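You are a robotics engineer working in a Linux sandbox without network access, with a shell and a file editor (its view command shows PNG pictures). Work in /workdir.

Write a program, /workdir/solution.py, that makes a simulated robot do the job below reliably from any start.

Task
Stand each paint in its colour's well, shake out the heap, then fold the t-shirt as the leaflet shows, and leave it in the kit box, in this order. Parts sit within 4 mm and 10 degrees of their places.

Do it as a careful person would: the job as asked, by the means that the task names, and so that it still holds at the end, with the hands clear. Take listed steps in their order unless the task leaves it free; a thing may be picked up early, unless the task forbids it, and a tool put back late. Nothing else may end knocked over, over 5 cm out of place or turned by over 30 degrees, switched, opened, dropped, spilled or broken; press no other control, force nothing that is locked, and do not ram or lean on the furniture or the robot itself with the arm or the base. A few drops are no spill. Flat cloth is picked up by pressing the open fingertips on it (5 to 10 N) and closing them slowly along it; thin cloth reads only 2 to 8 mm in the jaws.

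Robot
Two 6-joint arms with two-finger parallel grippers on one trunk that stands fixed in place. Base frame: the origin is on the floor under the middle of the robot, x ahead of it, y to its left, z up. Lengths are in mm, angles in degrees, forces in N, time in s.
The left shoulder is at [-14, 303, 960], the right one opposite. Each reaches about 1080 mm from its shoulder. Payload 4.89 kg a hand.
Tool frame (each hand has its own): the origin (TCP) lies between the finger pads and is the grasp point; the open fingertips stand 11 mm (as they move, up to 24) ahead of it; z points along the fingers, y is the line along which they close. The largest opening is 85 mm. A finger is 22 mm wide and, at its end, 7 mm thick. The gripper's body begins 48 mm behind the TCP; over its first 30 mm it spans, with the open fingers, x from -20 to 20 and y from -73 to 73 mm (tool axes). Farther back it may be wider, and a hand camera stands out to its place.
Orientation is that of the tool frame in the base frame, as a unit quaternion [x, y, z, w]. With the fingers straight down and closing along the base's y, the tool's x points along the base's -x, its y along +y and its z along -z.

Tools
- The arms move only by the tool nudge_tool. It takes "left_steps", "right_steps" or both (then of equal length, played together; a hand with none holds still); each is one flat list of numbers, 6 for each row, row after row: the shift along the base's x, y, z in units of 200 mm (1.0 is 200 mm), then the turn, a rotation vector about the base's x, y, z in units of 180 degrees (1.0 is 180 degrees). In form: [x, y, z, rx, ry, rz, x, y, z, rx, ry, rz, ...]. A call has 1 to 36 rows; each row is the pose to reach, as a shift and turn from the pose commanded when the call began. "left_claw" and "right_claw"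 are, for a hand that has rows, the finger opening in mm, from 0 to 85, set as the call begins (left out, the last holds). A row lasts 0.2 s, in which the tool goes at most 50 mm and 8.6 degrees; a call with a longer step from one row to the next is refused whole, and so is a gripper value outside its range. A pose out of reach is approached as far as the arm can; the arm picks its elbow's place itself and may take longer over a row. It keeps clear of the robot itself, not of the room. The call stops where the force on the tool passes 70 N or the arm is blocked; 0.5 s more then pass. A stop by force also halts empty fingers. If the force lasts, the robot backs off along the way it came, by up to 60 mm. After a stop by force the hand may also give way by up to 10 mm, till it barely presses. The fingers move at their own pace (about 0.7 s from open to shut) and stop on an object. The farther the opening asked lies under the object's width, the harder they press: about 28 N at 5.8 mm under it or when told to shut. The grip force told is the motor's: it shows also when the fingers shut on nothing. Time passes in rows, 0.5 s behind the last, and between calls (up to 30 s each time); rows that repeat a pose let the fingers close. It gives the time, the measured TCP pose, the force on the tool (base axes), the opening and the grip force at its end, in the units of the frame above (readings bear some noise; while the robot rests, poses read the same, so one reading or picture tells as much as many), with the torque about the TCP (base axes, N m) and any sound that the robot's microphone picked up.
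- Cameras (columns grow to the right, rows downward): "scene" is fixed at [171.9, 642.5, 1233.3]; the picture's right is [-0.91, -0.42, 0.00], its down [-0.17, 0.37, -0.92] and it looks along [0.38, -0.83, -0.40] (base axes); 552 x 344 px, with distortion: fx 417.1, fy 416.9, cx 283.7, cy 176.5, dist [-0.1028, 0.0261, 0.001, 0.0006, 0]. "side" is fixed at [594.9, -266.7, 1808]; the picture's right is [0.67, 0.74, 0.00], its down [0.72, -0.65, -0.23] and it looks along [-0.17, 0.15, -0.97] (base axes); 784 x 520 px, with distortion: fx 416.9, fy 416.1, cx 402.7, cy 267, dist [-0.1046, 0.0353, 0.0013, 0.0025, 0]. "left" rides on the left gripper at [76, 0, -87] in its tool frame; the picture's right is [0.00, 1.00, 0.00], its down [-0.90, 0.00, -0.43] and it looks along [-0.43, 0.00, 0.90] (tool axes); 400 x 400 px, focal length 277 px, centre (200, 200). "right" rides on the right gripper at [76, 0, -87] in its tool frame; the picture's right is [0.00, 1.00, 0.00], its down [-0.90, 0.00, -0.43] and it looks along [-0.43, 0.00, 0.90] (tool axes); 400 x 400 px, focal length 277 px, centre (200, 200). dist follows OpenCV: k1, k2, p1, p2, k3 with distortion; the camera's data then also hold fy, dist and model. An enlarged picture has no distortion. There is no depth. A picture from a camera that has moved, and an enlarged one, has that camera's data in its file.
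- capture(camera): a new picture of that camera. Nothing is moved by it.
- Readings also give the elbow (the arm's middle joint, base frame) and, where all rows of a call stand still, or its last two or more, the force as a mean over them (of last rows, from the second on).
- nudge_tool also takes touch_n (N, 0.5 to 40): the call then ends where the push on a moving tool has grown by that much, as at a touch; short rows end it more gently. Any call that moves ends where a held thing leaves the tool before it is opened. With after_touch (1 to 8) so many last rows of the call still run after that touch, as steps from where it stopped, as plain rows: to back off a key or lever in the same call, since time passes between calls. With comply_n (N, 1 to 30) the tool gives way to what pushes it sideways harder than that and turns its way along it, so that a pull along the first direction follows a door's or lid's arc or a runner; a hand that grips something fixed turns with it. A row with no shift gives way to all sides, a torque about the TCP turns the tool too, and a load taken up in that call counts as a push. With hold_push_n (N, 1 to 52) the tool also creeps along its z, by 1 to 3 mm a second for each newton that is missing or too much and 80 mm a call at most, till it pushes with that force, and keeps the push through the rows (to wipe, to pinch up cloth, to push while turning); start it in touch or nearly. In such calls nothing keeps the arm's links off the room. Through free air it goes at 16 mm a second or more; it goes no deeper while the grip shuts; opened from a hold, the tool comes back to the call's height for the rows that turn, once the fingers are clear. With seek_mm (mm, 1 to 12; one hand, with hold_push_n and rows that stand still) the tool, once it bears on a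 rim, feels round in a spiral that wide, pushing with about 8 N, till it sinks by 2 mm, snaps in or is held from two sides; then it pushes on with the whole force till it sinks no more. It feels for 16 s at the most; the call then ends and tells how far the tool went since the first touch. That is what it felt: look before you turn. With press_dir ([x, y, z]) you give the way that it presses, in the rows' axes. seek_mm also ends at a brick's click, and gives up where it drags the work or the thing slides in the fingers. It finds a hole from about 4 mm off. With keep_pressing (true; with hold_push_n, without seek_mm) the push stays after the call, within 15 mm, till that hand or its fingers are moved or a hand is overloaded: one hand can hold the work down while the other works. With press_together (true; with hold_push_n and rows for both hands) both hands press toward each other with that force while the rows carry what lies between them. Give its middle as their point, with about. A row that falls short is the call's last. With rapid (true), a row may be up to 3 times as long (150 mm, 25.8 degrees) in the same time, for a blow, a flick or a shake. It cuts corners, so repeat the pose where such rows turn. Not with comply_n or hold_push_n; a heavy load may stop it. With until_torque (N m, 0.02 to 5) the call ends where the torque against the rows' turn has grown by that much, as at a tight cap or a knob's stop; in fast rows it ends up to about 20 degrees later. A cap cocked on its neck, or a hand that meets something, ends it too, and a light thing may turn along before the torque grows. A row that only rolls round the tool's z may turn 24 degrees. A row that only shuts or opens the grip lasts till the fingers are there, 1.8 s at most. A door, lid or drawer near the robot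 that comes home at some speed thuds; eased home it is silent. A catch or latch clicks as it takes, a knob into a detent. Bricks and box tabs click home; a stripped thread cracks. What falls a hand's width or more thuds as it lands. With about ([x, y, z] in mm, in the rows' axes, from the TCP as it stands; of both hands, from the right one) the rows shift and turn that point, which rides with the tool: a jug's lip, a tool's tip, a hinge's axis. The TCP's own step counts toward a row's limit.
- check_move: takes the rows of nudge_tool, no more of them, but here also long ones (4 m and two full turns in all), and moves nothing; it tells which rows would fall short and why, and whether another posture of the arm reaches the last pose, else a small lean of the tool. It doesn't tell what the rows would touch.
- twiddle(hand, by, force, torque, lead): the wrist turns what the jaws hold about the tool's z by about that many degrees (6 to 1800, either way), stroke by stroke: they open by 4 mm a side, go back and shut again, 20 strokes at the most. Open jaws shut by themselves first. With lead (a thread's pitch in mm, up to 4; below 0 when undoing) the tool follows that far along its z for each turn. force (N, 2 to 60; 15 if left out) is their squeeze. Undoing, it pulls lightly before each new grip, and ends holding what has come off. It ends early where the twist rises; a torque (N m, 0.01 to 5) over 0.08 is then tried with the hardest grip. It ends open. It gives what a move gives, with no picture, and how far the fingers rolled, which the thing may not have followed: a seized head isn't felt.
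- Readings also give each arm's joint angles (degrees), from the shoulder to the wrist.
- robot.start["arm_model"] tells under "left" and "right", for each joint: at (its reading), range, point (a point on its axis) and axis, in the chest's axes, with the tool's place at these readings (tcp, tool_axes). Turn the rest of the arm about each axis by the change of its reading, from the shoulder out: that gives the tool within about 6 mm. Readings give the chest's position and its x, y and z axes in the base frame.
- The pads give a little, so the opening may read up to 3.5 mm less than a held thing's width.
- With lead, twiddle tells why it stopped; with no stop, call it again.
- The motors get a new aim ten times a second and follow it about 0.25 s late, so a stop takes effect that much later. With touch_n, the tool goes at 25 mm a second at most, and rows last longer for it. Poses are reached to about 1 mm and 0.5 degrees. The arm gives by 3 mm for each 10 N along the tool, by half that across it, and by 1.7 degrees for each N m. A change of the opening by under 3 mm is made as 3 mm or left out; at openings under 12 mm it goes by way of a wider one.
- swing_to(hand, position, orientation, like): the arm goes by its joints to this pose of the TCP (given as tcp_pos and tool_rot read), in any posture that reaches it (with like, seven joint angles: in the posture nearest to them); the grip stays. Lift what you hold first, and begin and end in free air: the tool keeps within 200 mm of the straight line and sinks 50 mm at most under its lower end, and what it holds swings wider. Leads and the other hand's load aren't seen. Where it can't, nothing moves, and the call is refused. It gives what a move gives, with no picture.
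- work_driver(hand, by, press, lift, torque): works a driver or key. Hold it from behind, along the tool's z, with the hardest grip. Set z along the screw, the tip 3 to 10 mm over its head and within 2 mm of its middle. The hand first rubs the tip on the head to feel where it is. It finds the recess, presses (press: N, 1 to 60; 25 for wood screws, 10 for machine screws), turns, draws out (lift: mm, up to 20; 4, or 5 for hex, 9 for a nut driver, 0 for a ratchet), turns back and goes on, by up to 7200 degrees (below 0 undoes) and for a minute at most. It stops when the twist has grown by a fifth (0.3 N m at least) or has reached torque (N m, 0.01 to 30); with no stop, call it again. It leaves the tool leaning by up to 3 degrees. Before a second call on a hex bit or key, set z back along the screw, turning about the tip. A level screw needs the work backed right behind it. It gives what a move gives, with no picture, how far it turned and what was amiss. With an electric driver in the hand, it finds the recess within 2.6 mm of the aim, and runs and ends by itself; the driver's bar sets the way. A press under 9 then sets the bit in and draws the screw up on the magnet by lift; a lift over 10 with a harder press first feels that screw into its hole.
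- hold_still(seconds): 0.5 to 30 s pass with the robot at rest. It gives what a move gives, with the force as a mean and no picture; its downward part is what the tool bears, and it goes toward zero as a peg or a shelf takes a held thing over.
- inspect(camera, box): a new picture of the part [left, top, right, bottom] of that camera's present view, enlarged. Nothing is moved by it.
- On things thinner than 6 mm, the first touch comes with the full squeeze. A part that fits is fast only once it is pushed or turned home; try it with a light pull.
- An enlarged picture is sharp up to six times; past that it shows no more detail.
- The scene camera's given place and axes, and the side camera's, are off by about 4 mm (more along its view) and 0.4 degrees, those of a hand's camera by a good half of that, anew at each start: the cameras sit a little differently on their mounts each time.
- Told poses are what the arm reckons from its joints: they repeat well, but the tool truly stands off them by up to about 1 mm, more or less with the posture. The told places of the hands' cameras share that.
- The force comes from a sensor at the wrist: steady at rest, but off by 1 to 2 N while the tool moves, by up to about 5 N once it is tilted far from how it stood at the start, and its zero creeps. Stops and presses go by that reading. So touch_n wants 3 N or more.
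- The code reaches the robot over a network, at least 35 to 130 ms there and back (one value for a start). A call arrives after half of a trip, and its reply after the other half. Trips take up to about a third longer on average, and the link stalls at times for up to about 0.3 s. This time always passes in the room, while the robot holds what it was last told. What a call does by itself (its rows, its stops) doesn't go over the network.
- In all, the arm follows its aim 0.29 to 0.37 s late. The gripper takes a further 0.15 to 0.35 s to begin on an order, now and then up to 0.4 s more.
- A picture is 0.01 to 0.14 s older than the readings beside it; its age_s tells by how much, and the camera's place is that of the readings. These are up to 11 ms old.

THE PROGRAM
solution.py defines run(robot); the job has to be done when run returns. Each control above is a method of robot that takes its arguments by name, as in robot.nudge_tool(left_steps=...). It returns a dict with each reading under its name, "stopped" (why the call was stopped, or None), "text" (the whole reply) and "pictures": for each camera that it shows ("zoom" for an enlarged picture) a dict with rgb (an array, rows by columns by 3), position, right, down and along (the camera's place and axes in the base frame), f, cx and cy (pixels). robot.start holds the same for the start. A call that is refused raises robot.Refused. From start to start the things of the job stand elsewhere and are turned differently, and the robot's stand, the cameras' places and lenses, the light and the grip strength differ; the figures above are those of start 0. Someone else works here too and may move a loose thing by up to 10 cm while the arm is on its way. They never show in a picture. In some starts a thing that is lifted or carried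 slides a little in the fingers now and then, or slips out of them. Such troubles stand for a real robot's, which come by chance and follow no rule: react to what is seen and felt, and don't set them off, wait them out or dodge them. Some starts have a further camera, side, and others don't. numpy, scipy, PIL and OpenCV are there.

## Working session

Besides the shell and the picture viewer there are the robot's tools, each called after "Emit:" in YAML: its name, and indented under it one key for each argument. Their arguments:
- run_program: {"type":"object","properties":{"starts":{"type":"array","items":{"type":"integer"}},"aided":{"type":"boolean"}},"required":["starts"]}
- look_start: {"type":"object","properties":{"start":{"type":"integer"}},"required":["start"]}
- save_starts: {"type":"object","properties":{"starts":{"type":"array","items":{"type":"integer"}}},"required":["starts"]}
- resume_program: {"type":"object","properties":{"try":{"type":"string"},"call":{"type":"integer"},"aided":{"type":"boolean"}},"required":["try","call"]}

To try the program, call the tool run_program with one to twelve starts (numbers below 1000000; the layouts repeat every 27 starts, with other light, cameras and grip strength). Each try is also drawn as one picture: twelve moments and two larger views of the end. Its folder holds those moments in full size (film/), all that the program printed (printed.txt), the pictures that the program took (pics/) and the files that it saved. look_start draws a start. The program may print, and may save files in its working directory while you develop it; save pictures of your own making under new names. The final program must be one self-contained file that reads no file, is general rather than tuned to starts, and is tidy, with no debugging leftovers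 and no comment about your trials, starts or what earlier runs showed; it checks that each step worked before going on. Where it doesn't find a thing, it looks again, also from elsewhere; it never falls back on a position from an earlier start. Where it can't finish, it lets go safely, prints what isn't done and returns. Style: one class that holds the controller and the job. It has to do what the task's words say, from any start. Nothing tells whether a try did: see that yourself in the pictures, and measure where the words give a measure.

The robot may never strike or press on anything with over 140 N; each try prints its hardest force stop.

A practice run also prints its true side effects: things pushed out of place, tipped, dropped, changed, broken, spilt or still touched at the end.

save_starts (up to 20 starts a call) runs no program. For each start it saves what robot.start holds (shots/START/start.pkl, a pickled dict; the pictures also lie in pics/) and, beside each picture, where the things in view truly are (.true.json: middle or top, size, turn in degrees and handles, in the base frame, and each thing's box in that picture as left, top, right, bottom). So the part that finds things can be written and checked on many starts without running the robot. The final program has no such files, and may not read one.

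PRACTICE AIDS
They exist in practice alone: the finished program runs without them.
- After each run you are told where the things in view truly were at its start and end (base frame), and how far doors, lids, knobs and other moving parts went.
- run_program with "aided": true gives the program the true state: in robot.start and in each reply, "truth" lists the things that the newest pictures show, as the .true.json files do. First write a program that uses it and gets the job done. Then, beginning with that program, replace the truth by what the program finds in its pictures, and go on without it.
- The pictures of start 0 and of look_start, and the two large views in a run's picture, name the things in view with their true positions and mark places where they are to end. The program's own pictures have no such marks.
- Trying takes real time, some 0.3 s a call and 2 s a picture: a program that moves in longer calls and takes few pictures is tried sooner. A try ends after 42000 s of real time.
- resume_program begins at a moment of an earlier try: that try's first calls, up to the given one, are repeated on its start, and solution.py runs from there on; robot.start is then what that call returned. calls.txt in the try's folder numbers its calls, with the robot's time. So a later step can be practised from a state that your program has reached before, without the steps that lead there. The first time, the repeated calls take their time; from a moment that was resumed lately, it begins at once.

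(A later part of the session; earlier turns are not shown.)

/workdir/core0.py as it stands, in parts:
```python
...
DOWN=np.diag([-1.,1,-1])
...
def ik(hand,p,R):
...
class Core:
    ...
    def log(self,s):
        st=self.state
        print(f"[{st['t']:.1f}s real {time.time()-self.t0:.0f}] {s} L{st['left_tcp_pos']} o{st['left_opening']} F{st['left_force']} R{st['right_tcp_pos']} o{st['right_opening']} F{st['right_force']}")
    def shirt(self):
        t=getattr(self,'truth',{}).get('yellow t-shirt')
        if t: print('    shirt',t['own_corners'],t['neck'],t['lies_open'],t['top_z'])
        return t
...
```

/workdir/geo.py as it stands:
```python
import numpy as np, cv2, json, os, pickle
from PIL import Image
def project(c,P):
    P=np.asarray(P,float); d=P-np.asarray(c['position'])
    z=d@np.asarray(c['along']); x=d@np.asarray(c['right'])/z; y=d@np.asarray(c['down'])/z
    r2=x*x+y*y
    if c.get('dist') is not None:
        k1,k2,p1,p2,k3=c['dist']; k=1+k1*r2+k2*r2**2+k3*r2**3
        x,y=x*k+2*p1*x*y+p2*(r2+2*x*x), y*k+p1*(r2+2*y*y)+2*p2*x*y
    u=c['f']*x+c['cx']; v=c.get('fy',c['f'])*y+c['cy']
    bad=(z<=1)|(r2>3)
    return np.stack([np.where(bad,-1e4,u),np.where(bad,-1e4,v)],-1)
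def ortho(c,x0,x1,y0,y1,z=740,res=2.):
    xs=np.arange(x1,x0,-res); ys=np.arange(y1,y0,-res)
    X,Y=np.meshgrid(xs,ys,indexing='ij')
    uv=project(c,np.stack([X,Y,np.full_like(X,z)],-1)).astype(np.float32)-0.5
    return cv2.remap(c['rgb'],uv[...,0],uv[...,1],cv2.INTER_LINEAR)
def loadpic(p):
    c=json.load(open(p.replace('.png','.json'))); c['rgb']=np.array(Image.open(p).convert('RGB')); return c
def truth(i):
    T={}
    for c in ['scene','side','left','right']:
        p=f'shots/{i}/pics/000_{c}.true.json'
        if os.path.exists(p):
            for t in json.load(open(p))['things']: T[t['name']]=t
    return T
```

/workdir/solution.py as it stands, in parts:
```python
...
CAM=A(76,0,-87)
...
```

View /workdir/view/a.png

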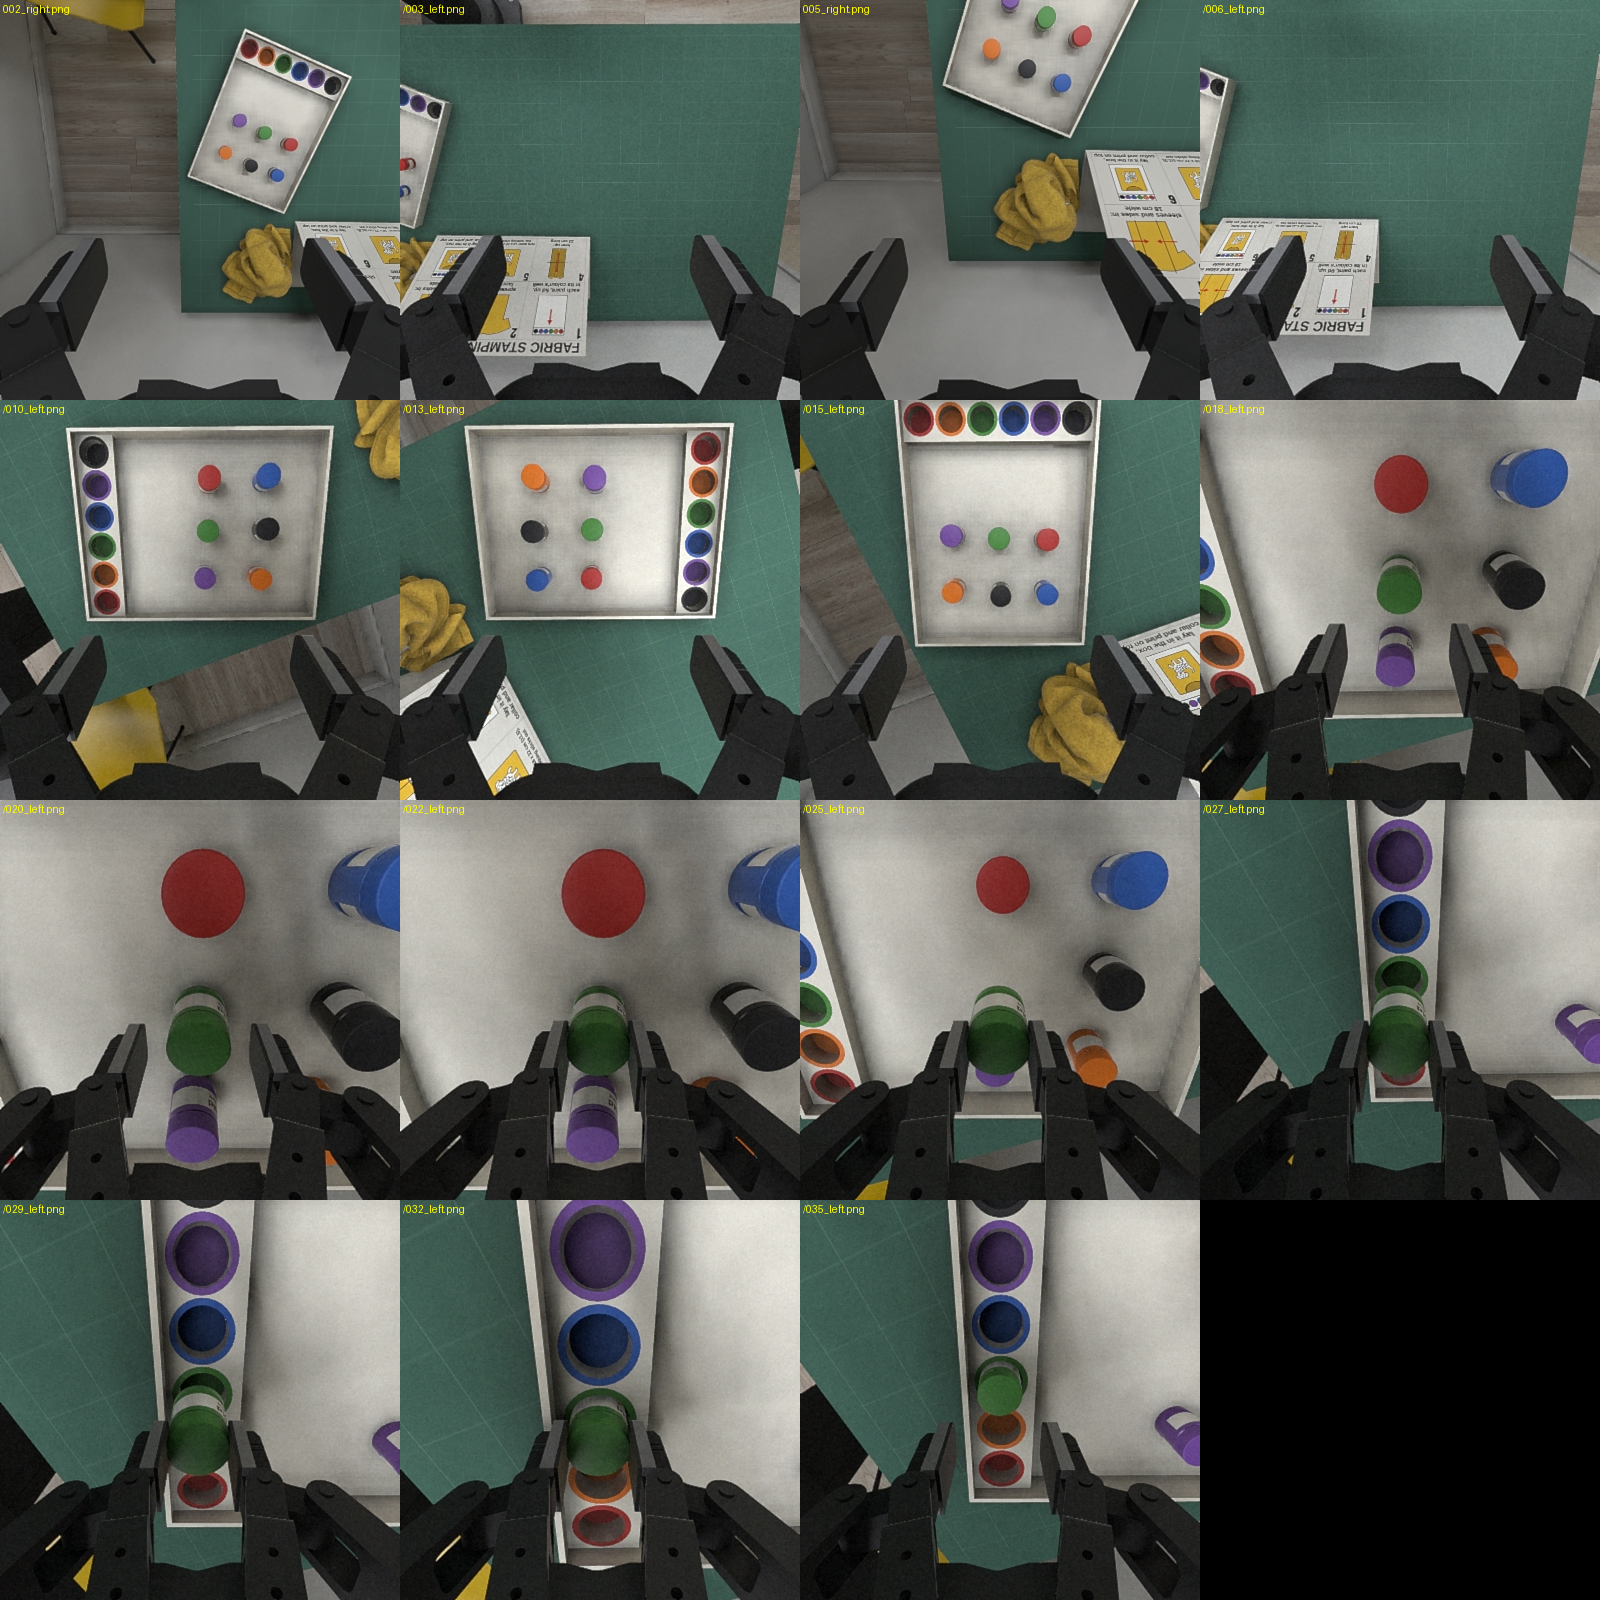

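```bash
cd /workdir; cat > core1.py <<'EOF'
import numpy as np, cv2, time
from scipy.spatial.transform import Rotation as Rot
A=lambda *v: np.array(v,float)
UP=A(0,0,1); TABLE=740.; CAM=A(76,0,-87); DOWN=np.diag([-1.,1,-1])
SIDE={'left':1,'right':-1}
def unit(v):
    v=np.asarray(v,float); return v/max(np.linalg.norm(v),1e-9)
def heading(a): return A(np.cos(np.radians(a)),np.sin(np.radians(a)))
def bearing(v): return np.degrees(np.arctan2(v[1],v[0]))
def wrap(a,period=360): return (a+period/2)%period-period/2
def pose(xy,z,yaw=0,lean=0,toward=None):
    return A(xy[0],xy[1],z,yaw,*(lean*heading(yaw if toward is None else toward)))
def axes(q): return (Rot.from_rotvec([q[5],-q[4],0],degrees=True)*Rot.from_rotvec([0,0,q[3]],degrees=True)).as_matrix()@DOWN
def outward(h,xy): return bearing(A(xy[0]-60,xy[1]-420*SIDE[h]))
def spare(h,q):
    M=A(1,SIDE[h],1); z=M*axes(q)[:,2]; w=M*q[:3]-242*z-A(60,420,960)
    r=np.hypot(w[0],w[1])
    if r<200: return -100
    phi=np.arctan2(w[1],w[0])+np.arcsin(134/r)
    u=A(np.cos(phi),np.sin(phi),0); w1=w-100*unit(np.cross(z,np.cross(UP,u)))
    return 817-np.hypot(w1@u,w1[2])
def reach(h,xy,z,yaw,toward=None,least=0,margin=8):
    t=outward(h,xy) if toward is None else toward
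    for lean in np.arange(least,76,2.):
        q=pose(xy,z,yaw,lean,t)
        if spare(h,q)>=margin: return q
    return None
def project(c,P):
    d=np.asarray(P,float)-c['position']
    z=d@c['along']; x=d@c['right']/z; y=d@c['down']/z
    r2=x*x+y*y
    if c.get('dist') is not None:
        k1,k2,p1,p2,k3=c['dist']; k=1+k1*r2+k2*r2**2+k3*r2**3
        x,y=x*k+2*p1*x*y+p2*(r2+2*x*x), y*k+p1*(r2+2*y*y)+2*p2*x*y
    uv=np.stack([c['f']*x+c['cx'],c.get('fy',c['f'])*y+c['cy']],-1)
    uv[(z<=1)|(r2>3)]=-1e4
    return uv
def sample(c,X,Y,z):
    uv=project(c,np.stack([X,Y,np.full_like(X,z)],-1)).astype(np.float32)-0.5
    return cv2.remap(c['rgb'],uv[...,0],uv[...,1],cv2.INTER_LINEAR)
def chroma(im):
    im=cv2.GaussianBlur(im.astype(np.float32),(0,0),1); return im/(im.sum(-1,keepdims=True)+12)
def green(im):
    c=chroma(im); return c[...,1]-c[...,0]>0.06
def yellow(im):
    c=chroma(im); return (c[...,0]-c[...,2]>0.2)&(c[...,1]-c[...,2]>0.12)
class Core:
    def __init__(self,robot):
        self.robot=robot; self.state=robot.start; self.t0=time.time()
        self.truth={t['name']:t for t in robot.start.get('truth',[])}
    def call(self,name,**kw):
        r=getattr(self.robot,name)(**kw)
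        if 'left_tcp_pos' in r: self.state=r
        if r.get('truth'): self.truth.update({t['name']:t for t in r['truth']})
        if r.get('stopped') and 'as much as was asked' not in r['stopped']: print('  stopped:',r['stopped'])
        return r
    def at(self,h):
        p=self.state[h+'_tcp_pos']; R=Rot.from_quat(self.state[h+'_tool_rot']).as_matrix(); z=R[:,2]
        lean=np.degrees(np.arccos(np.clip(-z[2],-1,1)))*unit(z[:2])
        x=Rot.from_rotvec([-lean[1],lean[0],0],degrees=True).apply(-R[:,0])
        j=self.state[h+'_joint angles']; near=SIDE[h]*(j[6]-j[0])
        return A(*p,near+wrap(bearing(x)-near),*lean)
    def log(self,s):
        st=self.state
        print(f"[{st['t']:.1f}s real {time.time()-self.t0:.0f}] {s} "+' '.join(f"{h[0].upper()}{self.at(h).round().astype(int).tolist()} o{st[h+'_opening']} F{st[h+'_force']}" for h in SIDE))
    def shirt(self):
        t=self.truth.get('yellow t-shirt')
        if t: print('    shirt',np.int32(t['own_corners']).tolist(),t['neck'],t['lies_open'],t['top_z'])
        return t
    def play(self,paths,claws={},**kw):
        n=len(next(iter(paths.values())))
        start={h:self.at(h) for h in paths}
        for i in range(0,n,36):
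            args=dict(kw)
            for h,path in paths.items():
                q0=start[h] if i==0 else path[i-1]; R0=axes(q0)
                args[h+'_steps']=[float(v) for q in path[i:i+36] for v in (*((q-q0)[:3]/200),*(Rot.from_matrix(axes(q)@R0.T).as_rotvec()/np.pi))]
                if h in claws: args[h+'_claw']=float(claws[h])
            r=self.call('nudge_tool',**args)
            if r['stopped']: return r
        for h in paths:
            e=self.at(h)-paths[h][-1]
            if np.abs(e).max()>6 and 'hold_push_n' not in kw: print('  SHORT',h,e.round(),r['text'].split('\n')[-1])
        return r
    def move(self,goals,step=45,claws={},rest=0,**kw):
        goals={h:(g if isinstance(g,list) else [g]) for h,g in goals.items()}
        paths={h:[self.at(h)] for h in goals}
        for k in range(max(map(len,goals.values()))):
            legs={h:g[min(k,len(g)-1)]-paths[h][-1] for h,g in goals.items()}
            n=int(np.ceil(max(max(np.linalg.norm(d[:3])/step,(abs(d[3])+np.linalg.norm(d[4:]))/8.2,1e-3) for d in legs.values())))
            for h,d in legs.items():
                q=paths[h][-1]; paths[h]+=[q+d*i/n for i in range(1,n+1)]
        return self.play({h:p[1:]+p[-1:]*rest for h,p in paths.items()},claws,**kw)
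    def grip(self,claws,rows=1,**kw):
        for h,v in claws.items(): kw.update({h+'_claw':float(v),h+'_steps':[0.]*6*rows})
        return self.call('nudge_tool',**kw)
    def snap(self,cam): return self.call('capture',camera=cam)['pictures'][cam]
    def zoom(self,cam,box): return self.call('inspect',camera=cam,box=[int(b) for b in box])['pictures']['zoom']
    def over(self,xy,height,yaw=0,lean=-12):
        q=pose(xy,TABLE+height,yaw,lean); q[:3]-=axes(q)@CAM; return q
EOF
cat > exp.py <<'EOF'
HEAPS={0:(874,-281),1:(858,-222),7:(855,-136),19:(877,-187),12:(821,-130),13:(832,-72),23:(948,6),22:(969,-122),2:(873,46),18:(933,34),8:(862,17),14:(891,-125)}
#        start: (fast, across, spin, partial-lay direction)
VAR={0:(1,1,0,180),1:(0,1,90,180),7:(1,1,-90,180),19:(0,1,0,250),12:(1,1,90,250),13:(0,1,-90,250),23:(1,0,0,180),22:(0,0,90,180),2:(1,0,-90,180),18:(0,0,0,250),8:(1,0,90,250),14:(0,0,-90,250)}
def pinch(c,h,q,fast,width=30):
    lean=np.radians(np.linalg.norm(q[4:])); z=axes(q)[:,2]
    q=q.copy(); q[2]=TABLE+11*np.sin(lean); q[:3]-=23*z
    up=A(0,0,1,0,0,0)
    c.move({h:[q+70*up,q+16*up]},claws={h:width})
    if fast:
        c.move({h:q+1.5*up},step=8); c.log('pressed')
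        c.grip({h:0}); c.log('fast pinch')
        if c.state[h+'_opening']>1.8: return
        c.move({h:q+16*up},claws={h:width})
    c.move({h:q-4*up},step=5,touch_n=4); c.log('touch')
    c.grip({h:0},2,hold_push_n=7); c.log('slow pinch')
def run(robot):
    c=Core(robot); T=c.truth; t=c.shirt(); up=A(0,0,1,0,0,0)
    k=min(HEAPS,key=lambda k:np.linalg.norm(A(*HEAPS[k])-t['centre'][:2])); fast,across,spin,lay=VAR[k]; print('variant',k,VAR[k])
    ctr=A(*t['centre'][:2]); a=bearing(A(*t['neck'][:2])-ctr); s=a-35
    c.move({'left':c.over((480,580),720),'right':reach('right',ctr+A(-90,-60),1060,0)})
    pic=c.snap('left'); c.snap('right')
    X,Y=np.meshgrid(np.arange(100,500,2.),np.arange(450,750,4.),indexing='ij')
    xf=100+2*np.argmax(green(sample(pic,X,Y,TABLE)).mean(1)>.7)
    b=T['kit box']; yb=max((A(*b['centre'][:2])+i*128*heading(b['yaw'])+j*169*heading(b['yaw']+90))[1] for i in(-1,1) for j in(-1,1))
    print('front',xf,'box left',yb)
    p=A(*t['own_corners'][2][:2])
    if across: q=pose(p-heading(s)*18-heading(s+90)*6,765,s)
    else:
        g=p-heading(s)*10-heading(s+90)*16; q=reach('right',g,760,s+90-15,s+90-15,margin=0)
    print('grasp',q)
    pinch(c,'right',q,fast); c.snap('right')
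    y0=c.at('right')[3]
    spot=A(xf+300,yb+110)
    if spar:=0: pass
    hi=reach('right',spot,1235,s+90+spin)
    mid=reach('right',(spot+ctr)/2-A(100,60),1290,(y0+hi[3])/2)
    c.move({'right':[reach('right',ctr-A(40,40),1000,y0),reach('right',ctr-A(130,70),1250,y0),mid,hi],'left':pose(spot+A(0,380),1080,-90,45)},rest=2); c.log('hang')
    c.snap('left'); c.snap('scene'); t=c.shirt()
    low=min(p[2] for p in t['own_corners'])-TABLE
    d=heading(lay); z0=hi[2]-low
    path=[reach('right',spot+d*x,z0-z,hi[3]) for x,z in [(10,0),(50,25),(130,90),(290,215)]]
    c.move({'right':path,'left':c.over(spot+A(0,80),400,-90,-5)},step=35); c.log('part laid')
    pic=c.snap('left'); c.snap('side'); t=c.shirt()
    p=A(*t['own_corners'][3][:2])
    X,Y=np.meshgrid(p[0]+np.arange(-35,36.),p[1]+np.arange(-35,36.),indexing='ij')
    m=yellow(sample(pic,X,Y,TABLE+4))&(np.hypot(X-p[0],Y-p[1])<35)
    inw=unit(A(X[m].mean(),Y[m].mean())-p); g=p+inw*14
    yaw=wrap(bearing(A(*t['neck'][:2])-p)+90,180)-90
    pinch(c,'left',pose(g,765,yaw),fast); c.snap('left')
    yc=yb+245; half=200; xs=xf+330
    def pair(x,z,half=half): return {'left':reach('left',(x,yc+half),z,-90),'right':reach('right',(x,yc-half),z,90 if across else 0,least=10)}
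    c.move({'left':[c.at('left')+150*up,pair(xs-60,1130,170)['left']],'right':[c.at('right'),pair(xs-60,1130,170)['right']]}); c.log('both up'); c.shirt()
    f0={h:A(*c.state[h+'_force']) for h in SIDE}
    for half in (185,195,205,215,225):
        c.move(pair(xs-60,1130,half)); c.log('stretch %d'%half)
        if np.mean([-SIDE[h]*(c.state[h+'_force'][1]-f0[h][1]) for h in SIDE])>1.5: break
    c.snap('scene'); c.snap('side'); c.shirt()
    now={h:c.at(h) for h in SIDE}
    c.play({h:[now[h]+A(x,0,z,0,0,0) for x,z in [(-70,30),(0,0),(-70,30),(0,0),(-70,30),(0,0),(0,0)]] for h in SIDE},rapid=True); c.log('shaken')
    c.snap('scene'); t=c.shirt()
    drop=1130-min(p[2] for p in t['own_corners'][:2]); print('drop',drop)
    x1=xf+75; x0=x1+drop
    way=[pair(x0+20,TABLE+drop+20,half)]+[pair(x0+20-(drop+20)*f,TABLE+max(35,drop*(1-g)),half) for f,g in [(.15,.05),(.5,.42),(.9,.9),(1,1)]]
    c.move({h:[w[h] for w in way] for h in SIDE},step=35); c.log('laid'); c.snap('side'); c.shirt()
    c.grip({'left':30,'right':30})
    c.move({'left':[c.at('left')+100*up,c.over((xf+230,yc),650)],'right':[c.at('right')+100*up,pose((400,-100),1100,20)]},claws={'left':40}); c.log('clear')
    c.grip({'left':85}); c.snap('left'); c.shirt(); c.zoom('left',(50,0,350,260))
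EOF
sed -i '/if spar:=0/d' exp.py; cat core1.py exp.py > solution.py
cat > fake.py <<'EOF'
# kinematic stand-in for the robot: catches errors and unreachable poses before a real try
import sys, pickle, numpy as np, importlib.util, copy
from scipy.spatial.transform import Rotation as Rot
from core0 import ik
from geo import truth
class Refused(Exception): pass
class Fake:
    Refused=Refused
    def __init__(s,i):
        s.start=pickle.load(open(f'shots/{i}/start.pkl','rb')); s.start['truth']=list(truth(i).values()); s.st={k:v for k,v in s.start.items() if k!='pictures'}
    def nudge_tool(s,**kw):
        st=s.st=dict(s.st); st['stopped']=None; st['text']=''; n=0
        for h in('left','right'):
            if h+'_steps' not in kw: continue
            rows=np.array(kw[h+'_steps']).reshape(-1,6); n=len(rows); assert n<=36
            p0=np.array(st[h+'_tcp_pos']); R0=Rot.from_quat(st[h+'_tool_rot']); pp,Rp=p0,R0; m=3 if kw.get('rapid') else 1; q6=st[h+'_joint angles'][6]
            for r in rows:
                p=p0+r[:3]*200; R=Rot.from_rotvec(r[3:]*np.pi)*R0
                if np.linalg.norm(p-pp)>50*m or np.degrees((R*Rp.inv()).magnitude())>8.6*m: raise Refused('step')
                pp,Rp=p,R; j=ik(h,p,R.as_matrix())
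                if j is None: print('   !! unreachable',h,p.round()); continue
                j=j[0]
                if abs(j[5])>170 or abs(j[5]-q6)>90 or j[2]>150 or j[3]<-60 or not 15<j[4]<165: print('   !! joint',h,p.round(),j.round())
                q6=j[5]; st[h+'_joint angles']=[j[0],j[1],0,*j[2:]]
            st[h+'_tcp_pos']=p.round(1).tolist(); st[h+'_tool_rot']=R.as_quat().tolist()
            if h+'_claw' in kw: st[h+'_opening']=max(kw[h+'_claw'],4)
        st['t']+=0.2*n+0.7
        return st
    def capture(s,camera): return {'pictures':s.start['pictures'],'truth':s.start['truth']}
    def inspect(s,camera,box): return {'pictures':{'zoom':s.start['pictures'][camera]}}
    def hold_still(s,seconds): return s.st
EOF
cat > t1.py <<'EOF'
from fake import *
import solution, copy, io, contextlib
class F(Fake):
    n=0
    def capture(s,camera):
        r=Fake.capture(s,camera); s.n+=1; r=copy.deepcopy(r)
        t=[t for t in r['truth'] if 'shirt' in t['name']][0]; p=s.st['right_tcp_pos']
        if s.n in(4,5): t['own_corners']=[[p[0],p[1],p[2]-445]]*4; s.p=p
        if s.n in(6,7): t['own_corners']=[[s.p[0],s.p[1],741]]*4; t['neck']=[p[0],p[1],741]
        if s.n>8: t['own_corners']=[[p[0],p[1],p[2]-330]]*4
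        return r
solution.yellow=lambda im: np.ones(im.shape[:2],bool)
g=solution.green; solution.green=lambda im: np.arange(im.shape[0])[:,None]*np.ones(im.shape[:2])>XF
for k in solution.HEAPS:
    f=F(k); XF=(solution.HEAPS[k][0]-660-100)/2
    o=io.StringIO()
    try:
        with contextlib.redirect_stdout(o): solution.run(f)
    except Exception as e: print(k,'EXC',repr(e), o.getvalue()[-300:])
    print(k,f.st['t'],[l for l in o.getvalue().split('\n') if '!!' in l or 'SHORT' in l or 'grasp' in l][:6])
EOF
python3 t1.py
```

```text
0 48.49999999999999 ['grasp [ 901.41792337 -371.17415649  765.          -53.22507511    0.', '   !! joint left [349. 464. 801.] [ -36.   -5.  155.  150.   90. -126.]', '   !! joint left [326. 464. 775.] [ -39.   -0.  160.  160.   90. -129.]', '   !! joint left [291. 464. 775.] [ -46.   -7.  165.  159.   90. -136.]', '   !! joint left [291. 464. 775.] [ -46.   -7.  165.  159.   90. -136.]', '   !! joint left [291. 464. 808.] [ -46.  -21.  162.  142.   90. -136.]']
1 65.3 ['grasp [ 860.86880127 -316.41116806  765.          -68.69006753    0.', '   !! joint left [500. 354. 869.] [  -9.    6.  128.  134.   89. -174.]', '   !! joint left [500. 353. 851.] [ -9.   8. 129. 137.  90. 179.]', '   !! joint left [500. 352. 833.] [ -9.  10. 130. 141.  90. 171.]', '   !! joint left [500. 352. 806.] [ -9.  14. 132. 146.  90. 171.]', '   !! joint left [500. 352. 779.] [ -9.  18. 133. 151.  90. 171.]']
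7 61.899999999999984 ['grasp [ 895.20804764 -222.16652187  765.          -46.18175421    0.', '   !! joint left [496. 347. 869.] [  -8.    5.  129.  134.   89. -173.]', '   !! joint left [496. 346. 851.] [ -8.   8. 130. 137.  90. 180.]', '   !! joint left [496. 346. 833.] [ -8.  10. 131. 141.  90. 172.]', '   !! joint left [496. 346. 806.] [ -8.  14. 132. 146.  90. 172.]', '   !! joint left [496. 346. 779.] [ -8.  18. 133. 151.  90. 172.]']
19 48.5 ['grasp [ 882.49766154 -281.72794573  765.          -67.21654606    0.']
12 47.699999999999996 ['grasp [ 844.94873148 -221.44754069  765.          -55.94265055    0.', '   !! joint left [319. 574. 827.] [ -57.  -10.  152.  142.   90. -147.]', '   !! joint left [295. 574. 801.] [ -62.   -7.  157.  150.   90. -152.]', '   !! joint left [272. 574. 775.] [ -67.   -1.  161.  160.   90. -157.]', '   !! joint left [237. 574. 775.] [ -76.   -7.  165.  159.   90. -166.]', '   !! joint left [237. 574. 775.] [ -76.   -7.  165.  159.   90. -166.]']
13 48.3 ['grasp [ 869.3509342  -158.90007649  765.          -47.09475708    0.', '   !! joint left [284. 656. 775.] [ -71.    7.  151.  158.   90. -161.]', '   !! joint left [249. 656. 775.] [ -78.    4.  155.  159.   90. -168.]', '   !! joint left [249. 656. 775.] [ -78.    4.  155.  159.   90. -168.]', '   !! joint left [249. 656. 808.] [ -78.   -5.  153.  148.   90. -168.]', '   !! joint left [249. 656. 842.] [ -78.  -12.  150.  138.   90. -168.]']
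23 61.29999999999998 ['grasp [968.14413658 -97.67558459 760.          19.05734945   9.45192229', '   !! joint left [590. 464. 886.] [ -19.   15.  114.  129.   89. -176.]', '   !! joint left [590. 463. 869.] [-19.  16. 115. 131.  89. 176.]', '  SHORT left [  0.   0.   0. 360.  -0.   0.] ', '   !! joint left [590. 461. 765.] [ -19.   28.  119.  147.   90. -174.]', '   !! joint left [590. 461. 765.] [-19.  28. 119. 147.  90. 177.]']
22 62.899999999999984 ['grasp [ 992.18130599 -225.36262825  760.           21.14684124    7.46127131', '   !! joint left [610. 394. 869.] [ -11.   18.  112.  130.   89. -176.]', '   !! joint left [610. 393. 851.] [-11.  20. 113. 133.  90. 176.]', '  SHORT left [  0.   0.   0. 360.  -0.   0.] ', '   !! joint left [610. 392. 760.] [ -11.   30.  116.  146.   90. -175.]', '   !! joint left [610. 392. 759.] [-11.  30. 116. 146.  90. 177.]']
2 61.29999999999998 ['grasp [931.89558363 -41.96485659 760.          41.97493401   5.94749991', '   !! joint left [514. 330. 869.] [  -5.    8.  126.  134.   89. -170.]', '   !! joint left [514. 329. 851.] [  -5.   10.  127.  137.   90. -178.]', '   !! joint left [514. 328. 833.] [ -5.  12. 128. 140.  90. 175.]', '   !! joint left [514. 328. 806.] [ -5.  16. 129. 145.  90. 175.]', '   !! joint left [514. 328. 779.] [ -5.  20. 130. 150.  90. 175.]']
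18 46.5 ['grasp [962.30136422 -67.52210629 760.          24.68718164  10.90321969']
8 47.699999999999996 ['grasp [918.63125658 -72.37066835 760.          40.           1.53208889', '   !! joint left [279. 657. 775.] [ -72.    7.  152.  159.   90. -162.]', '   !! joint left [279. 657. 775.] [ -72.    7.  152.  159.   90. -162.]', '   !! joint left [279. 657. 808.] [ -72.   -1.  150.  149.   90. -162.]']
14 47.9 ['grasp [ 930.62311016 -223.27667159  760.           30.10607933    0.']
```

```bash
cd /workdir; python3 - <<'EOF'
s=open('core1.py').read()
s=s.replace("""    if r<200: return -100
""","""    if r<150: return 999
""")
s=s.replace("""        q=pose(xy,z,yaw,lean,t)
        if spare(h,q)>=margin: return q
""","""        for q in (pose(xy,z,yaw,lean,t),pose(xy,z,yaw,-lean,t)):
            if margin<=spare(h,q)<=605: return q
""")
open('core1.py','w').write(s)
s=open('exp.py').read()
s=s.replace("yaw=wrap(bearing(A(*t['neck'][:2])-p)+90,180)-90","yaw=wrap(bearing(A(*t['neck'][:2])-p)+45,180)-45")
s=s.replace("g=p-heading(s)*10-heading(s+90)*16; q=reach('right',g,760,s+90-15,s+90-15,margin=0)","g=p-heading(s)*10-heading(s+90)*16; q=reach('right',g,760,s+90-15,s+90-15,margin=6)")
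open('exp.py','w').write(s)
EOF
cat core1.py exp.py > solution.py; python3 t1.py
```

```text
0 48.49999999999999 ['grasp [ 901.41792337 -371.17415649  765.          -53.22507511    0.']
1 51.49999999999999 ['grasp [ 860.86880127 -316.41116806  765.          -68.69006753    0.']
7 49.099999999999994 ['grasp [ 895.20804764 -222.16652187  765.          -46.18175421    0.']
19 48.5 ['grasp [ 882.49766154 -281.72794573  765.          -67.21654606    0.']
12 47.699999999999996 ['grasp [ 844.94873148 -221.44754069  765.          -55.94265055    0.']
13 48.3 ['grasp [ 869.3509342  -158.90007649  765.          -47.09475708    0.']
23 47.099999999999994 ['grasp [968.14413658 -97.67558459 760.          19.05734945  11.34230675']
22 50.699999999999996 ['grasp [ 992.18130599 -225.36262825  760.           21.14684124    7.46127131']
2 47.099999999999994 ['grasp [931.89558363 -41.96485659 760.          41.97493401   5.94749991']
18 46.5 ['grasp [962.30136422 -67.52210629 760.          24.68718164  10.90321969']
8 47.699999999999996 ['grasp [918.63125658 -72.37066835 760.          40.           1.53208889']
14 47.9 ['grasp [ 930.62311016 -223.27667159  760.           30.10607933    0.']
```

Emit:
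run_program:
  starts: [0,1,7,19,12,13,23,22,2,18,8,14]
  aided: true

```text
start 0: the program ran to its end; ended at 54 s after 40 calls; force stops 0; side effects: none; picture: runs/006_start0/film.png
truly, at the start (base frame, mm): kit box middle [421.0, -195.0, 757.0], turned 64.0 degrees; red fabric paint middle [460.0, -141.0, 766.0], turned 64.0 degrees; orange fabric paint middle [468.0, -291.0, 766.0], turned 64.0 degrees; green fabric paint middle [430.0, -199.0, 766.0], turned 64.0 degrees; blue fabric paint middle [530.0, -172.0, 766.0], turned 64.0 degrees; purple fabric paint middle [399.0, -255.0, 766.0], turned 64.0 degrees; black fabric paint middle [503.0, -232.0, 766.0], turned 64.0 degrees; kit box inside top [443.0, -206.0, 745.0], turned 64.0 degrees; yellow t-shirt middle [874.0, -281.0, 772.0], its own corners (two of the hem, then the upper outer ends) [[794.0, -280.0, 741.0], [867.0, -277.0, 741.0], [917.0, -382.0, 741.0], [823.0, -200.0, 741.0]], the middle of its top edge [956.0, -308.0, 745.0], 20% lying open; stamping kit leaflet middle [788.0, 123.0, 873.0], turned -87.0 degrees
truly, at the end (base frame, mm): kit box middle [421.0, -195.0, 757.0], turned 64.0 degrees; red fabric paint middle [460.0, -141.0, 766.0], turned 64.0 degrees; orange fabric paint middle [468.0, -291.0, 766.0], turned 64.0 degrees; green fabric paint middle [430.0, -199.0, 766.0], turned 64.0 degrees; blue fabric paint middle [530.0, -172.0, 766.0], turned 64.0 degrees; purple fabric paint middle [399.0, -255.0, 766.0], turned 64.0 degrees; black fabric paint middle [503.0, -232.0, 766.0], turned 64.0 degrees; kit box inside top [443.0, -206.0, 745.0], turned 64.0 degrees; yellow t-shirt middle [486.0, 3.0, 758.0], its own corners (two of the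 hem, then the upper outer ends) [[505.0, 115.0, 742.0], [518.0, -18.0, 742.0], [265.0, 44.0, 744.0], [525.0, -48.0, 744.0]], the middle of its top edge [449.0, -8.0, 742.0], 34% lying open
3, 0.4, -0.3] R[477, 104, 1233, 37, 0, 0] o2.3 F[0.4, -0.1, -0.2]
  SHORT left [ 37. 122. 272.  -2.   0.  -4.] chest axes: [[1.0, 0.0, 0.0], [0.0, 1.0, 0.0], [0.0, 0.0, 1.0]]
  SHORT left [ 37. 122. 292.  -2.   0.  -4.] chest axes: [[1.0, 0.0, 0.0], [0.0, 1.0, 0.0], [0.0, 0.0, 1.0]]
[29.5s real 703] touch L[486, 179, 1051, -90, 0, -4] o30.0 F[0.0, 0.3, -0.4] R[477, 104, 1233, 37, 0, 0] o2.3 F[0.4, 0.1, -0.2]
[31.2s real 729] slow pinch L[486, 179, 1046, -90, 0, -4] o0.0 F[-0.2, 0.2, 0.1] R[477, 104, 1233, 37, 0, 0] o2.3 F[0.6, 0.1, 0.1]
  SHORT left [  30. -230.  -82.   -0.    0.   -4.] chest axes: [[1.0, 0.0, 0.0], [0.0, 1.0, 0.0], [0.0, 0.0, 1.0]]
  SHORT right [ 21.  35. 103. -53.  -6.  -8.] chest axes: [[1.0, 0.0, 0.0], [0.0, 1.0, 0.0], [0.0, 0.0, 1.0]]
[32.2s real 746] both up L[486, 179, 1048, -90, 0, -4] o0.0 F[-0.2, -0.2, 0.0] R[477, 104, 1233, 37, 0, 0] o2.3 F[0.5, 0.2, 0.0]
    shirt [[495, 165, 742], [454, 170, 887], [491, 121, 1203], [447, 59, 775]] [448.0, 159.0, 1009.0] 0.1 1224.0
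[34.5s real 782] stretch 185 L[455, 424, 1130, -90, 0, 0] o0.0 F[-0.1, -0.2, -0.1] R[456, 54, 1130, 90, 7, 8] o2.3 F[0.4, 0.2, -0.3]
[35.4s real 797] stretch 195 L[456, 434, 1130, -90, 0, 0] o0.0 F[0.1, -0.2, -0.2] R[456, 44, 1130, 90, 7, 8] o2.3 F[0.9, 0.2, 0.0]
[36.3s real 812] stretch 205 L[456, 445, 1129, -90, 0, 0] o0.0 F[-0.4, -0.2, -0.1] R[456, 34, 1130, 90, 6, 7] o2.3 F[0.3, 0.2, -0.1]
[37.2s real 826] stretch 215 L[456, 454, 1130, -90, 0, 0] o0.0 F[0.0, -0.1, 0.0] R[456, 25, 1130, 90, 7, 7] o2.3 F[0.4, 0.8, -0.2]
[38.1s real 842] stretch 225 L[456, 464, 1130, -90, 0, 0] o0.0 F[0.0, -0.4, -0.1] R[456, 14, 1131, 90, 7, 7] o2.3 F[0.3, 0.7, 0.2]
    shirt [[494, 166, 742], [390, 66, 788], [455, 40, 1102], [415, 43, 749]] [393.0, 38.0, 913.0] 0.15 1124.0
[40.4s real 887] shaken L[456, 464, 1130, -90, 0, 0] o0.0 F[-0.3, -0.6, 0.0] R[456, 13, 1130, 90, 7, 8] o2.3 F[-0.4, 0.3, 0.0]
    shirt [[491, 160, 742], [409, 66, 785], [457, 40, 1102], [428, 20, 741]] [389.0, 12.0, 910.0] 0.16 1124.0
drop 388.0
[46.4s real 1004] laid L[262, 464, 775, -90, -27, -6] o0.0 F[2.6, 1.5, 0.6] R[261, 14, 776, 90, 4, 9] o2.3 F[0.5, 0.0, 0.7]
    shirt [[505, 115, 742], [518, -18, 742], [261, 42, 748], [525, -48, 744]] [448.0, -8.0, 742.0] 0.33 793.0
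[51.9s real 1052] clear L[472, 239, 1289, 0, -12, 0] o39.9 F[1.1, 0.6, 0.6] R[400, -100, 1100, 20, 0, 0] o30.4 F[0.6, 0.0, -0.3]
    shirt [[505, 115, 742], [518, -18, 742], [265, 44, 744], [525, -48, 744]] [449.0, -8.0, 742.0] 0.34 793.0

start 1: the program ran to its end; ended at 51 s after 32 calls; force stops 0; side effects: none; picture: runs/006_start1/film.png
truly, at the start (base frame, mm): kit box middle [463.0, 46.0, 757.0], turned 165.0 degrees; red fabric paint middle [402.0, 75.0, 766.0], turned 165.0 degrees; orange fabric paint middle [549.0, 110.0, 766.0], turned 165.0 degrees; green fabric paint middle [466.0, 56.0, 766.0], turned 165.0 degrees; blue fabric paint middle [420.0, 149.0, 766.0], turned 165.0 degrees; purple fabric paint middle [526.0, 35.0, 766.0], turned 165.0 degrees; black fabric paint middle [485.0, 133.0, 766.0], turned 165.0 degrees; kit box inside top [470.0, 70.0, 745.0], turned 165.0 degrees; yellow t-shirt middle [858.0, -222.0, 772.0], its own corners (two of the hem, then the upper outer ends) [[781.0, -201.0, 741.0], [853.0, -217.0, 741.0], [873.0, -331.0, 741.0], [830.0, -132.0, 741.0]], the middle of its top edge [930.0, -270.0, 745.0], 21% lying open; stamping kit leaflet middle [816.0, 207.0, 873.0], turned -80.0 degrees
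truly, at the end (base frame, mm): kit box middle [463.0, 46.0, 757.0], turned 165.0 degrees; red fabric paint middle [402.0, 75.0, 766.0], turned 165.0 degrees; orange fabric paint middle [549.0, 110.0, 766.0], turned 165.0 degrees; green fabric paint middle [466.0, 56.0, 766.0], turned 165.0 degrees; blue fabric paint middle [420.0, 149.0, 766.0], turned 165.0 degrees; purple fabric paint middle [526.0, 35.0, 766.0], turned 165.0 degrees; black fabric paint middle [485.0, 133.0, 766.0], turned 165.0 degrees; kit box inside top [470.0, 70.0, 745.0], turned 165.0 degrees; yellow t-shirt middle [521.0, 292.0, 764.0], its own corners (two of the hem, then the upper outer ends) [[538.0, 337.0, 742.0], [608.0, 228.0, 741.0], [320.0, 325.0, 752.0], [597.0, 333.0, 741.0]], the middle of its top edge [516.0, 263.0, 742.0], 29% lying open
 361, 770]] [508.0, 301.0, 1003.0] 0.09 1228.0
  SHORT right [282.  -2. 215.  -0.  17.  27.] chest axes: [[1.0, 0.0, 0.0001], [0.0, 1.0, 0.0001], [-0.0001, -0.0001, 1.0]]
  SHORT left [ 0. 43.  4.  0. -0. -6.] chest axes: [[1.0, 0.0, 0.0001], [0.0, 1.0, 0.0001], [-0.0001, -0.0001, 1.0]]
[25.5s real 594] part laid L[538, 408, 1050, -90, 0, -1] o85.1 F[0.0, 2.8, 0.5] R[530, 350, 1233, 111, 17, 27] o2.4 F[0.7, -3.8, -2.5]
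    shirt [[531, 344, 742], [531, 295, 887], [528, 376, 1213], [571, 350, 773]] [502.0, 291.0, 1007.0] 0.09 1231.0
  SHORT left [ -27.   69.  264. -125.    0.   -2.] chest axes: [[1.0, 0.0, 0.0], [0.0, 1.0, 0.0], [0.0, 0.0, 1.0]]
  SHORT left [ -27.   69.  284. -125.    0.   -3.] chest axes: [[1.0, 0.0, 0.0], [0.0, 1.0, 0.0], [0.0, 0.0, 1.0]]
[28.8s real 649] touch L[539, 406, 1043, -85, 0, -3] o30.4 F[-0.5, 6.4, 4.6] R[530, 351, 1230, 111, 16, 27] o2.4 F[1.1, -7.0, -5.2]
[30.4s real 674] slow pinch L[539, 406, 1043, -85, 0, -2] o0.0 F[-1.2, 6.2, 6.0] R[530, 350, 1230, 111, 16, 27] o2.4 F[1.9, -6.3, -6.5]
  SHORT left [  31. -252.  -82.    5.    0.   -2.] chest axes: [[1.0, 0.0, 0.0], [0.0, 1.0, 0.0001], [0.0, -0.0001, 1.0]]
  SHORT right [ 22.  33. 104.  21.  11.  17.] chest axes: [[1.0, 0.0, 0.0], [0.0, 1.0, 0.0001], [0.0, -0.0001, 1.0]]
[31.3s real 690] both up L[539, 406, 1048, -85, 0, -2] o0.0 F[-0.7, 7.0, -0.5] R[530, 350, 1234, 111, 17, 27] o2.4 F[1.8, -7.6, -0.6]
    shirt [[531, 344, 742], [532, 302, 887], [529, 377, 1216], [574, 356, 775]] [501.0, 297.0, 1007.0] 0.09 1232.0
[33.4s real 722] stretch 185 L[508, 672, 1130, -90, 0, 1] o0.0 F[-0.1, 0.2, -0.3] R[507, 304, 1129, 90, 5, 8] o2.4 F[0.1, 0.5, -0.5]
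    shirt [[530, 342, 747], [507, 261, 778], [510, 330, 1103], [569, 364, 741]] [469.0, 270.0, 897.0] 0.13 1122.0
[36.4s real 778] shaken L[508, 672, 1130, -90, 0, 2] o0.0 F[0.1, 0.2, 0.1] R[506, 305, 1128, 90, 5, 8] o2.4 F[0.3, 0.1, -0.7]
    shirt [[527, 340, 750], [459, 255, 781], [510, 331, 1102], [551, 336, 741]] [446.0, 271.0, 902.0] 0.13 1122.0
drop 380.0
[42.8s real 913] laid L[314, 672, 776, -90, 0, 0] o0.0 F[0.1, -0.1, -0.2] R[313, 302, 775, 90, 3, 10] o2.4 F[1.0, 0.1, 0.0]
    shirt [[538, 337, 743], [607, 228, 742], [321, 330, 752], [597, 333, 741]] [515.0, 263.0, 742.0] 0.28 814.0
[49.0s real 958] clear L[524, 488, 1289, 0, -12, 0] o40.0 F[0.2, 0.1, -0.1] R[400, -101, 1100, 20, 0, 0] o30.4 F[-0.1, 0.0, -0.3]
    shirt [[538, 337, 742], [608, 228, 741], [320, 325, 752], [597, 333, 741]] [516.0, 263.0, 742.0] 0.29 814.0

start 7: the program ran to its end; ended at 46 s after 31 calls; force stops 0; side effects: none; picture: runs/006_start7/film.png
truly, at the start (base frame, mm): kit box middle [353.0, 42.0, 757.0], turned -13.0 degrees; red fabric paint middle [415.0, 15.0, 766.0], turned -13.0 degrees; orange fabric paint middle [270.0, -24.0, 766.0], turned -13.0 degrees; green fabric paint middle [351.0, 32.0, 766.0], turned -13.0 degrees; blue fabric paint middle [399.0, -59.0, 766.0], turned -13.0 degrees; purple fabric paint middle [290.0, 51.0, 766.0], turned -13.0 degrees; black fabric paint middle [334.0, -46.0, 766.0], turned -13.0 degrees; kit box inside top [347.0, 18.0, 745.0], turned -13.0 degrees; yellow t-shirt middle [855.0, -136.0, 772.0], its own corners (two of the hem, then the upper outer ends) [[777.0, -147.0, 741.0], [848.0, -133.0, 741.0], [912.0, -231.0, 741.0], [795.0, -64.0, 741.0]], the middle of its top edge [941.0, -153.0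, 745.0], 21% lying open; stamping kit leaflet middle [754.0, 343.0, 873.0], turned -105.0 degrees
truly, at the end (base frame, mm): kit box middle [353.0, 42.0, 757.0], turned -13.0 degrees; orange fabric paint middle [270.0, -24.0, 766.0], turned -13.0 degrees; purple fabric paint middle [290.0, 51.0, 766.0], turned -13.0 degrees; yellow t-shirt middle [404.0, 474.0, 751.0], its own corners (two of the hem, then the upper outer ends) [[532.0, 698.0, 751.0], [264.0, 573.0, 742.0], [286.0, 366.0, 767.0], [462.0, 453.0, 741.0]], the middle of its top edge [458.0, 320.0, 742.0], 67% lying open
.0, -0.0001], [0.0, 1.0, 0.0001], [0.0001, -0.0001, 1.0]]
[21.9s real 539] part laid L[492, 428, 1053, -90, 0, -5] o85.3 F[0.6, -0.2, 0.2] R[484, 346, 1233, -46, 13, 23] o2.3 F[-1.4, -0.2, -0.2]
    shirt [[516, 335, 742], [431, 430, 898], [497, 336, 1206], [458, 341, 778]] [406.0, 351.0, 1012.0] 0.11 1225.0
  SHORT left [ 22.  55. 193. -50.  -0.  -3.] chest axes: [[1.0, 0.0, 0.0], [0.0, 1.0, 0.0], [0.0, 0.0, 1.0]]
  SHORT left [ 22.  55. 207. -50.  -0.  -3.] chest axes: [[1.0, 0.0, 0.0], [0.0, 1.0, 0.0], [0.0, 0.0, 1.0]]
[24.9s real 604] pressed L[480, 396, 972, -61, 0, -3] o30.4 F[0.3, -0.4, 0.6] R[484, 346, 1233, -46, 13, 23] o2.3 F[-0.8, -1.3, -0.8]
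[26.4s real 637] fast pinch L[480, 396, 971, -60, 0, -3] o2.1 F[0.4, -0.4, 0.7] R[484, 346, 1233, -46, 13, 23] o2.3 F[-1.2, -1.1, -1.0]
  SHORT left [  18. -254. -159.   30.   -0.   -3.] chest axes: [[1.0, 0.0, 0.0], [0.0, 1.0, 0.0], [0.0, 0.0, 1.0]]
  SHORT right [  22.   36.  103. -136.    8.   14.] chest axes: [[1.0, 0.0, 0.0], [0.0, 1.0, 0.0], [0.0, 0.0, 1.0]]
[28.4s real 678] both up L[480, 396, 971, -60, 0, -3] o2.1 F[0.4, -0.5, 0.7] R[484, 346, 1233, -46, 13, 23] o2.3 F[-0.6, -1.7, -0.7]
    shirt [[503, 303, 742], [465, 397, 896], [497, 337, 1207], [461, 323, 780]] [412.0, 360.0, 1011.0] 0.1 1225.0
[33.0s real 763] stretch 185 L[462, 660, 1129, -90, 0, -1] o2.1 F[0.1, -18.5, -0.6] R[460, 301, 1130, 90, 5, 10] o2.3 F[-0.8, 18.6, 0.5]
    shirt [[481, 660, 812], [452, 677, 1058], [471, 322, 1115], [463, 420, 741]] [446.0, 327.0, 901.0] 0.15 1126.0
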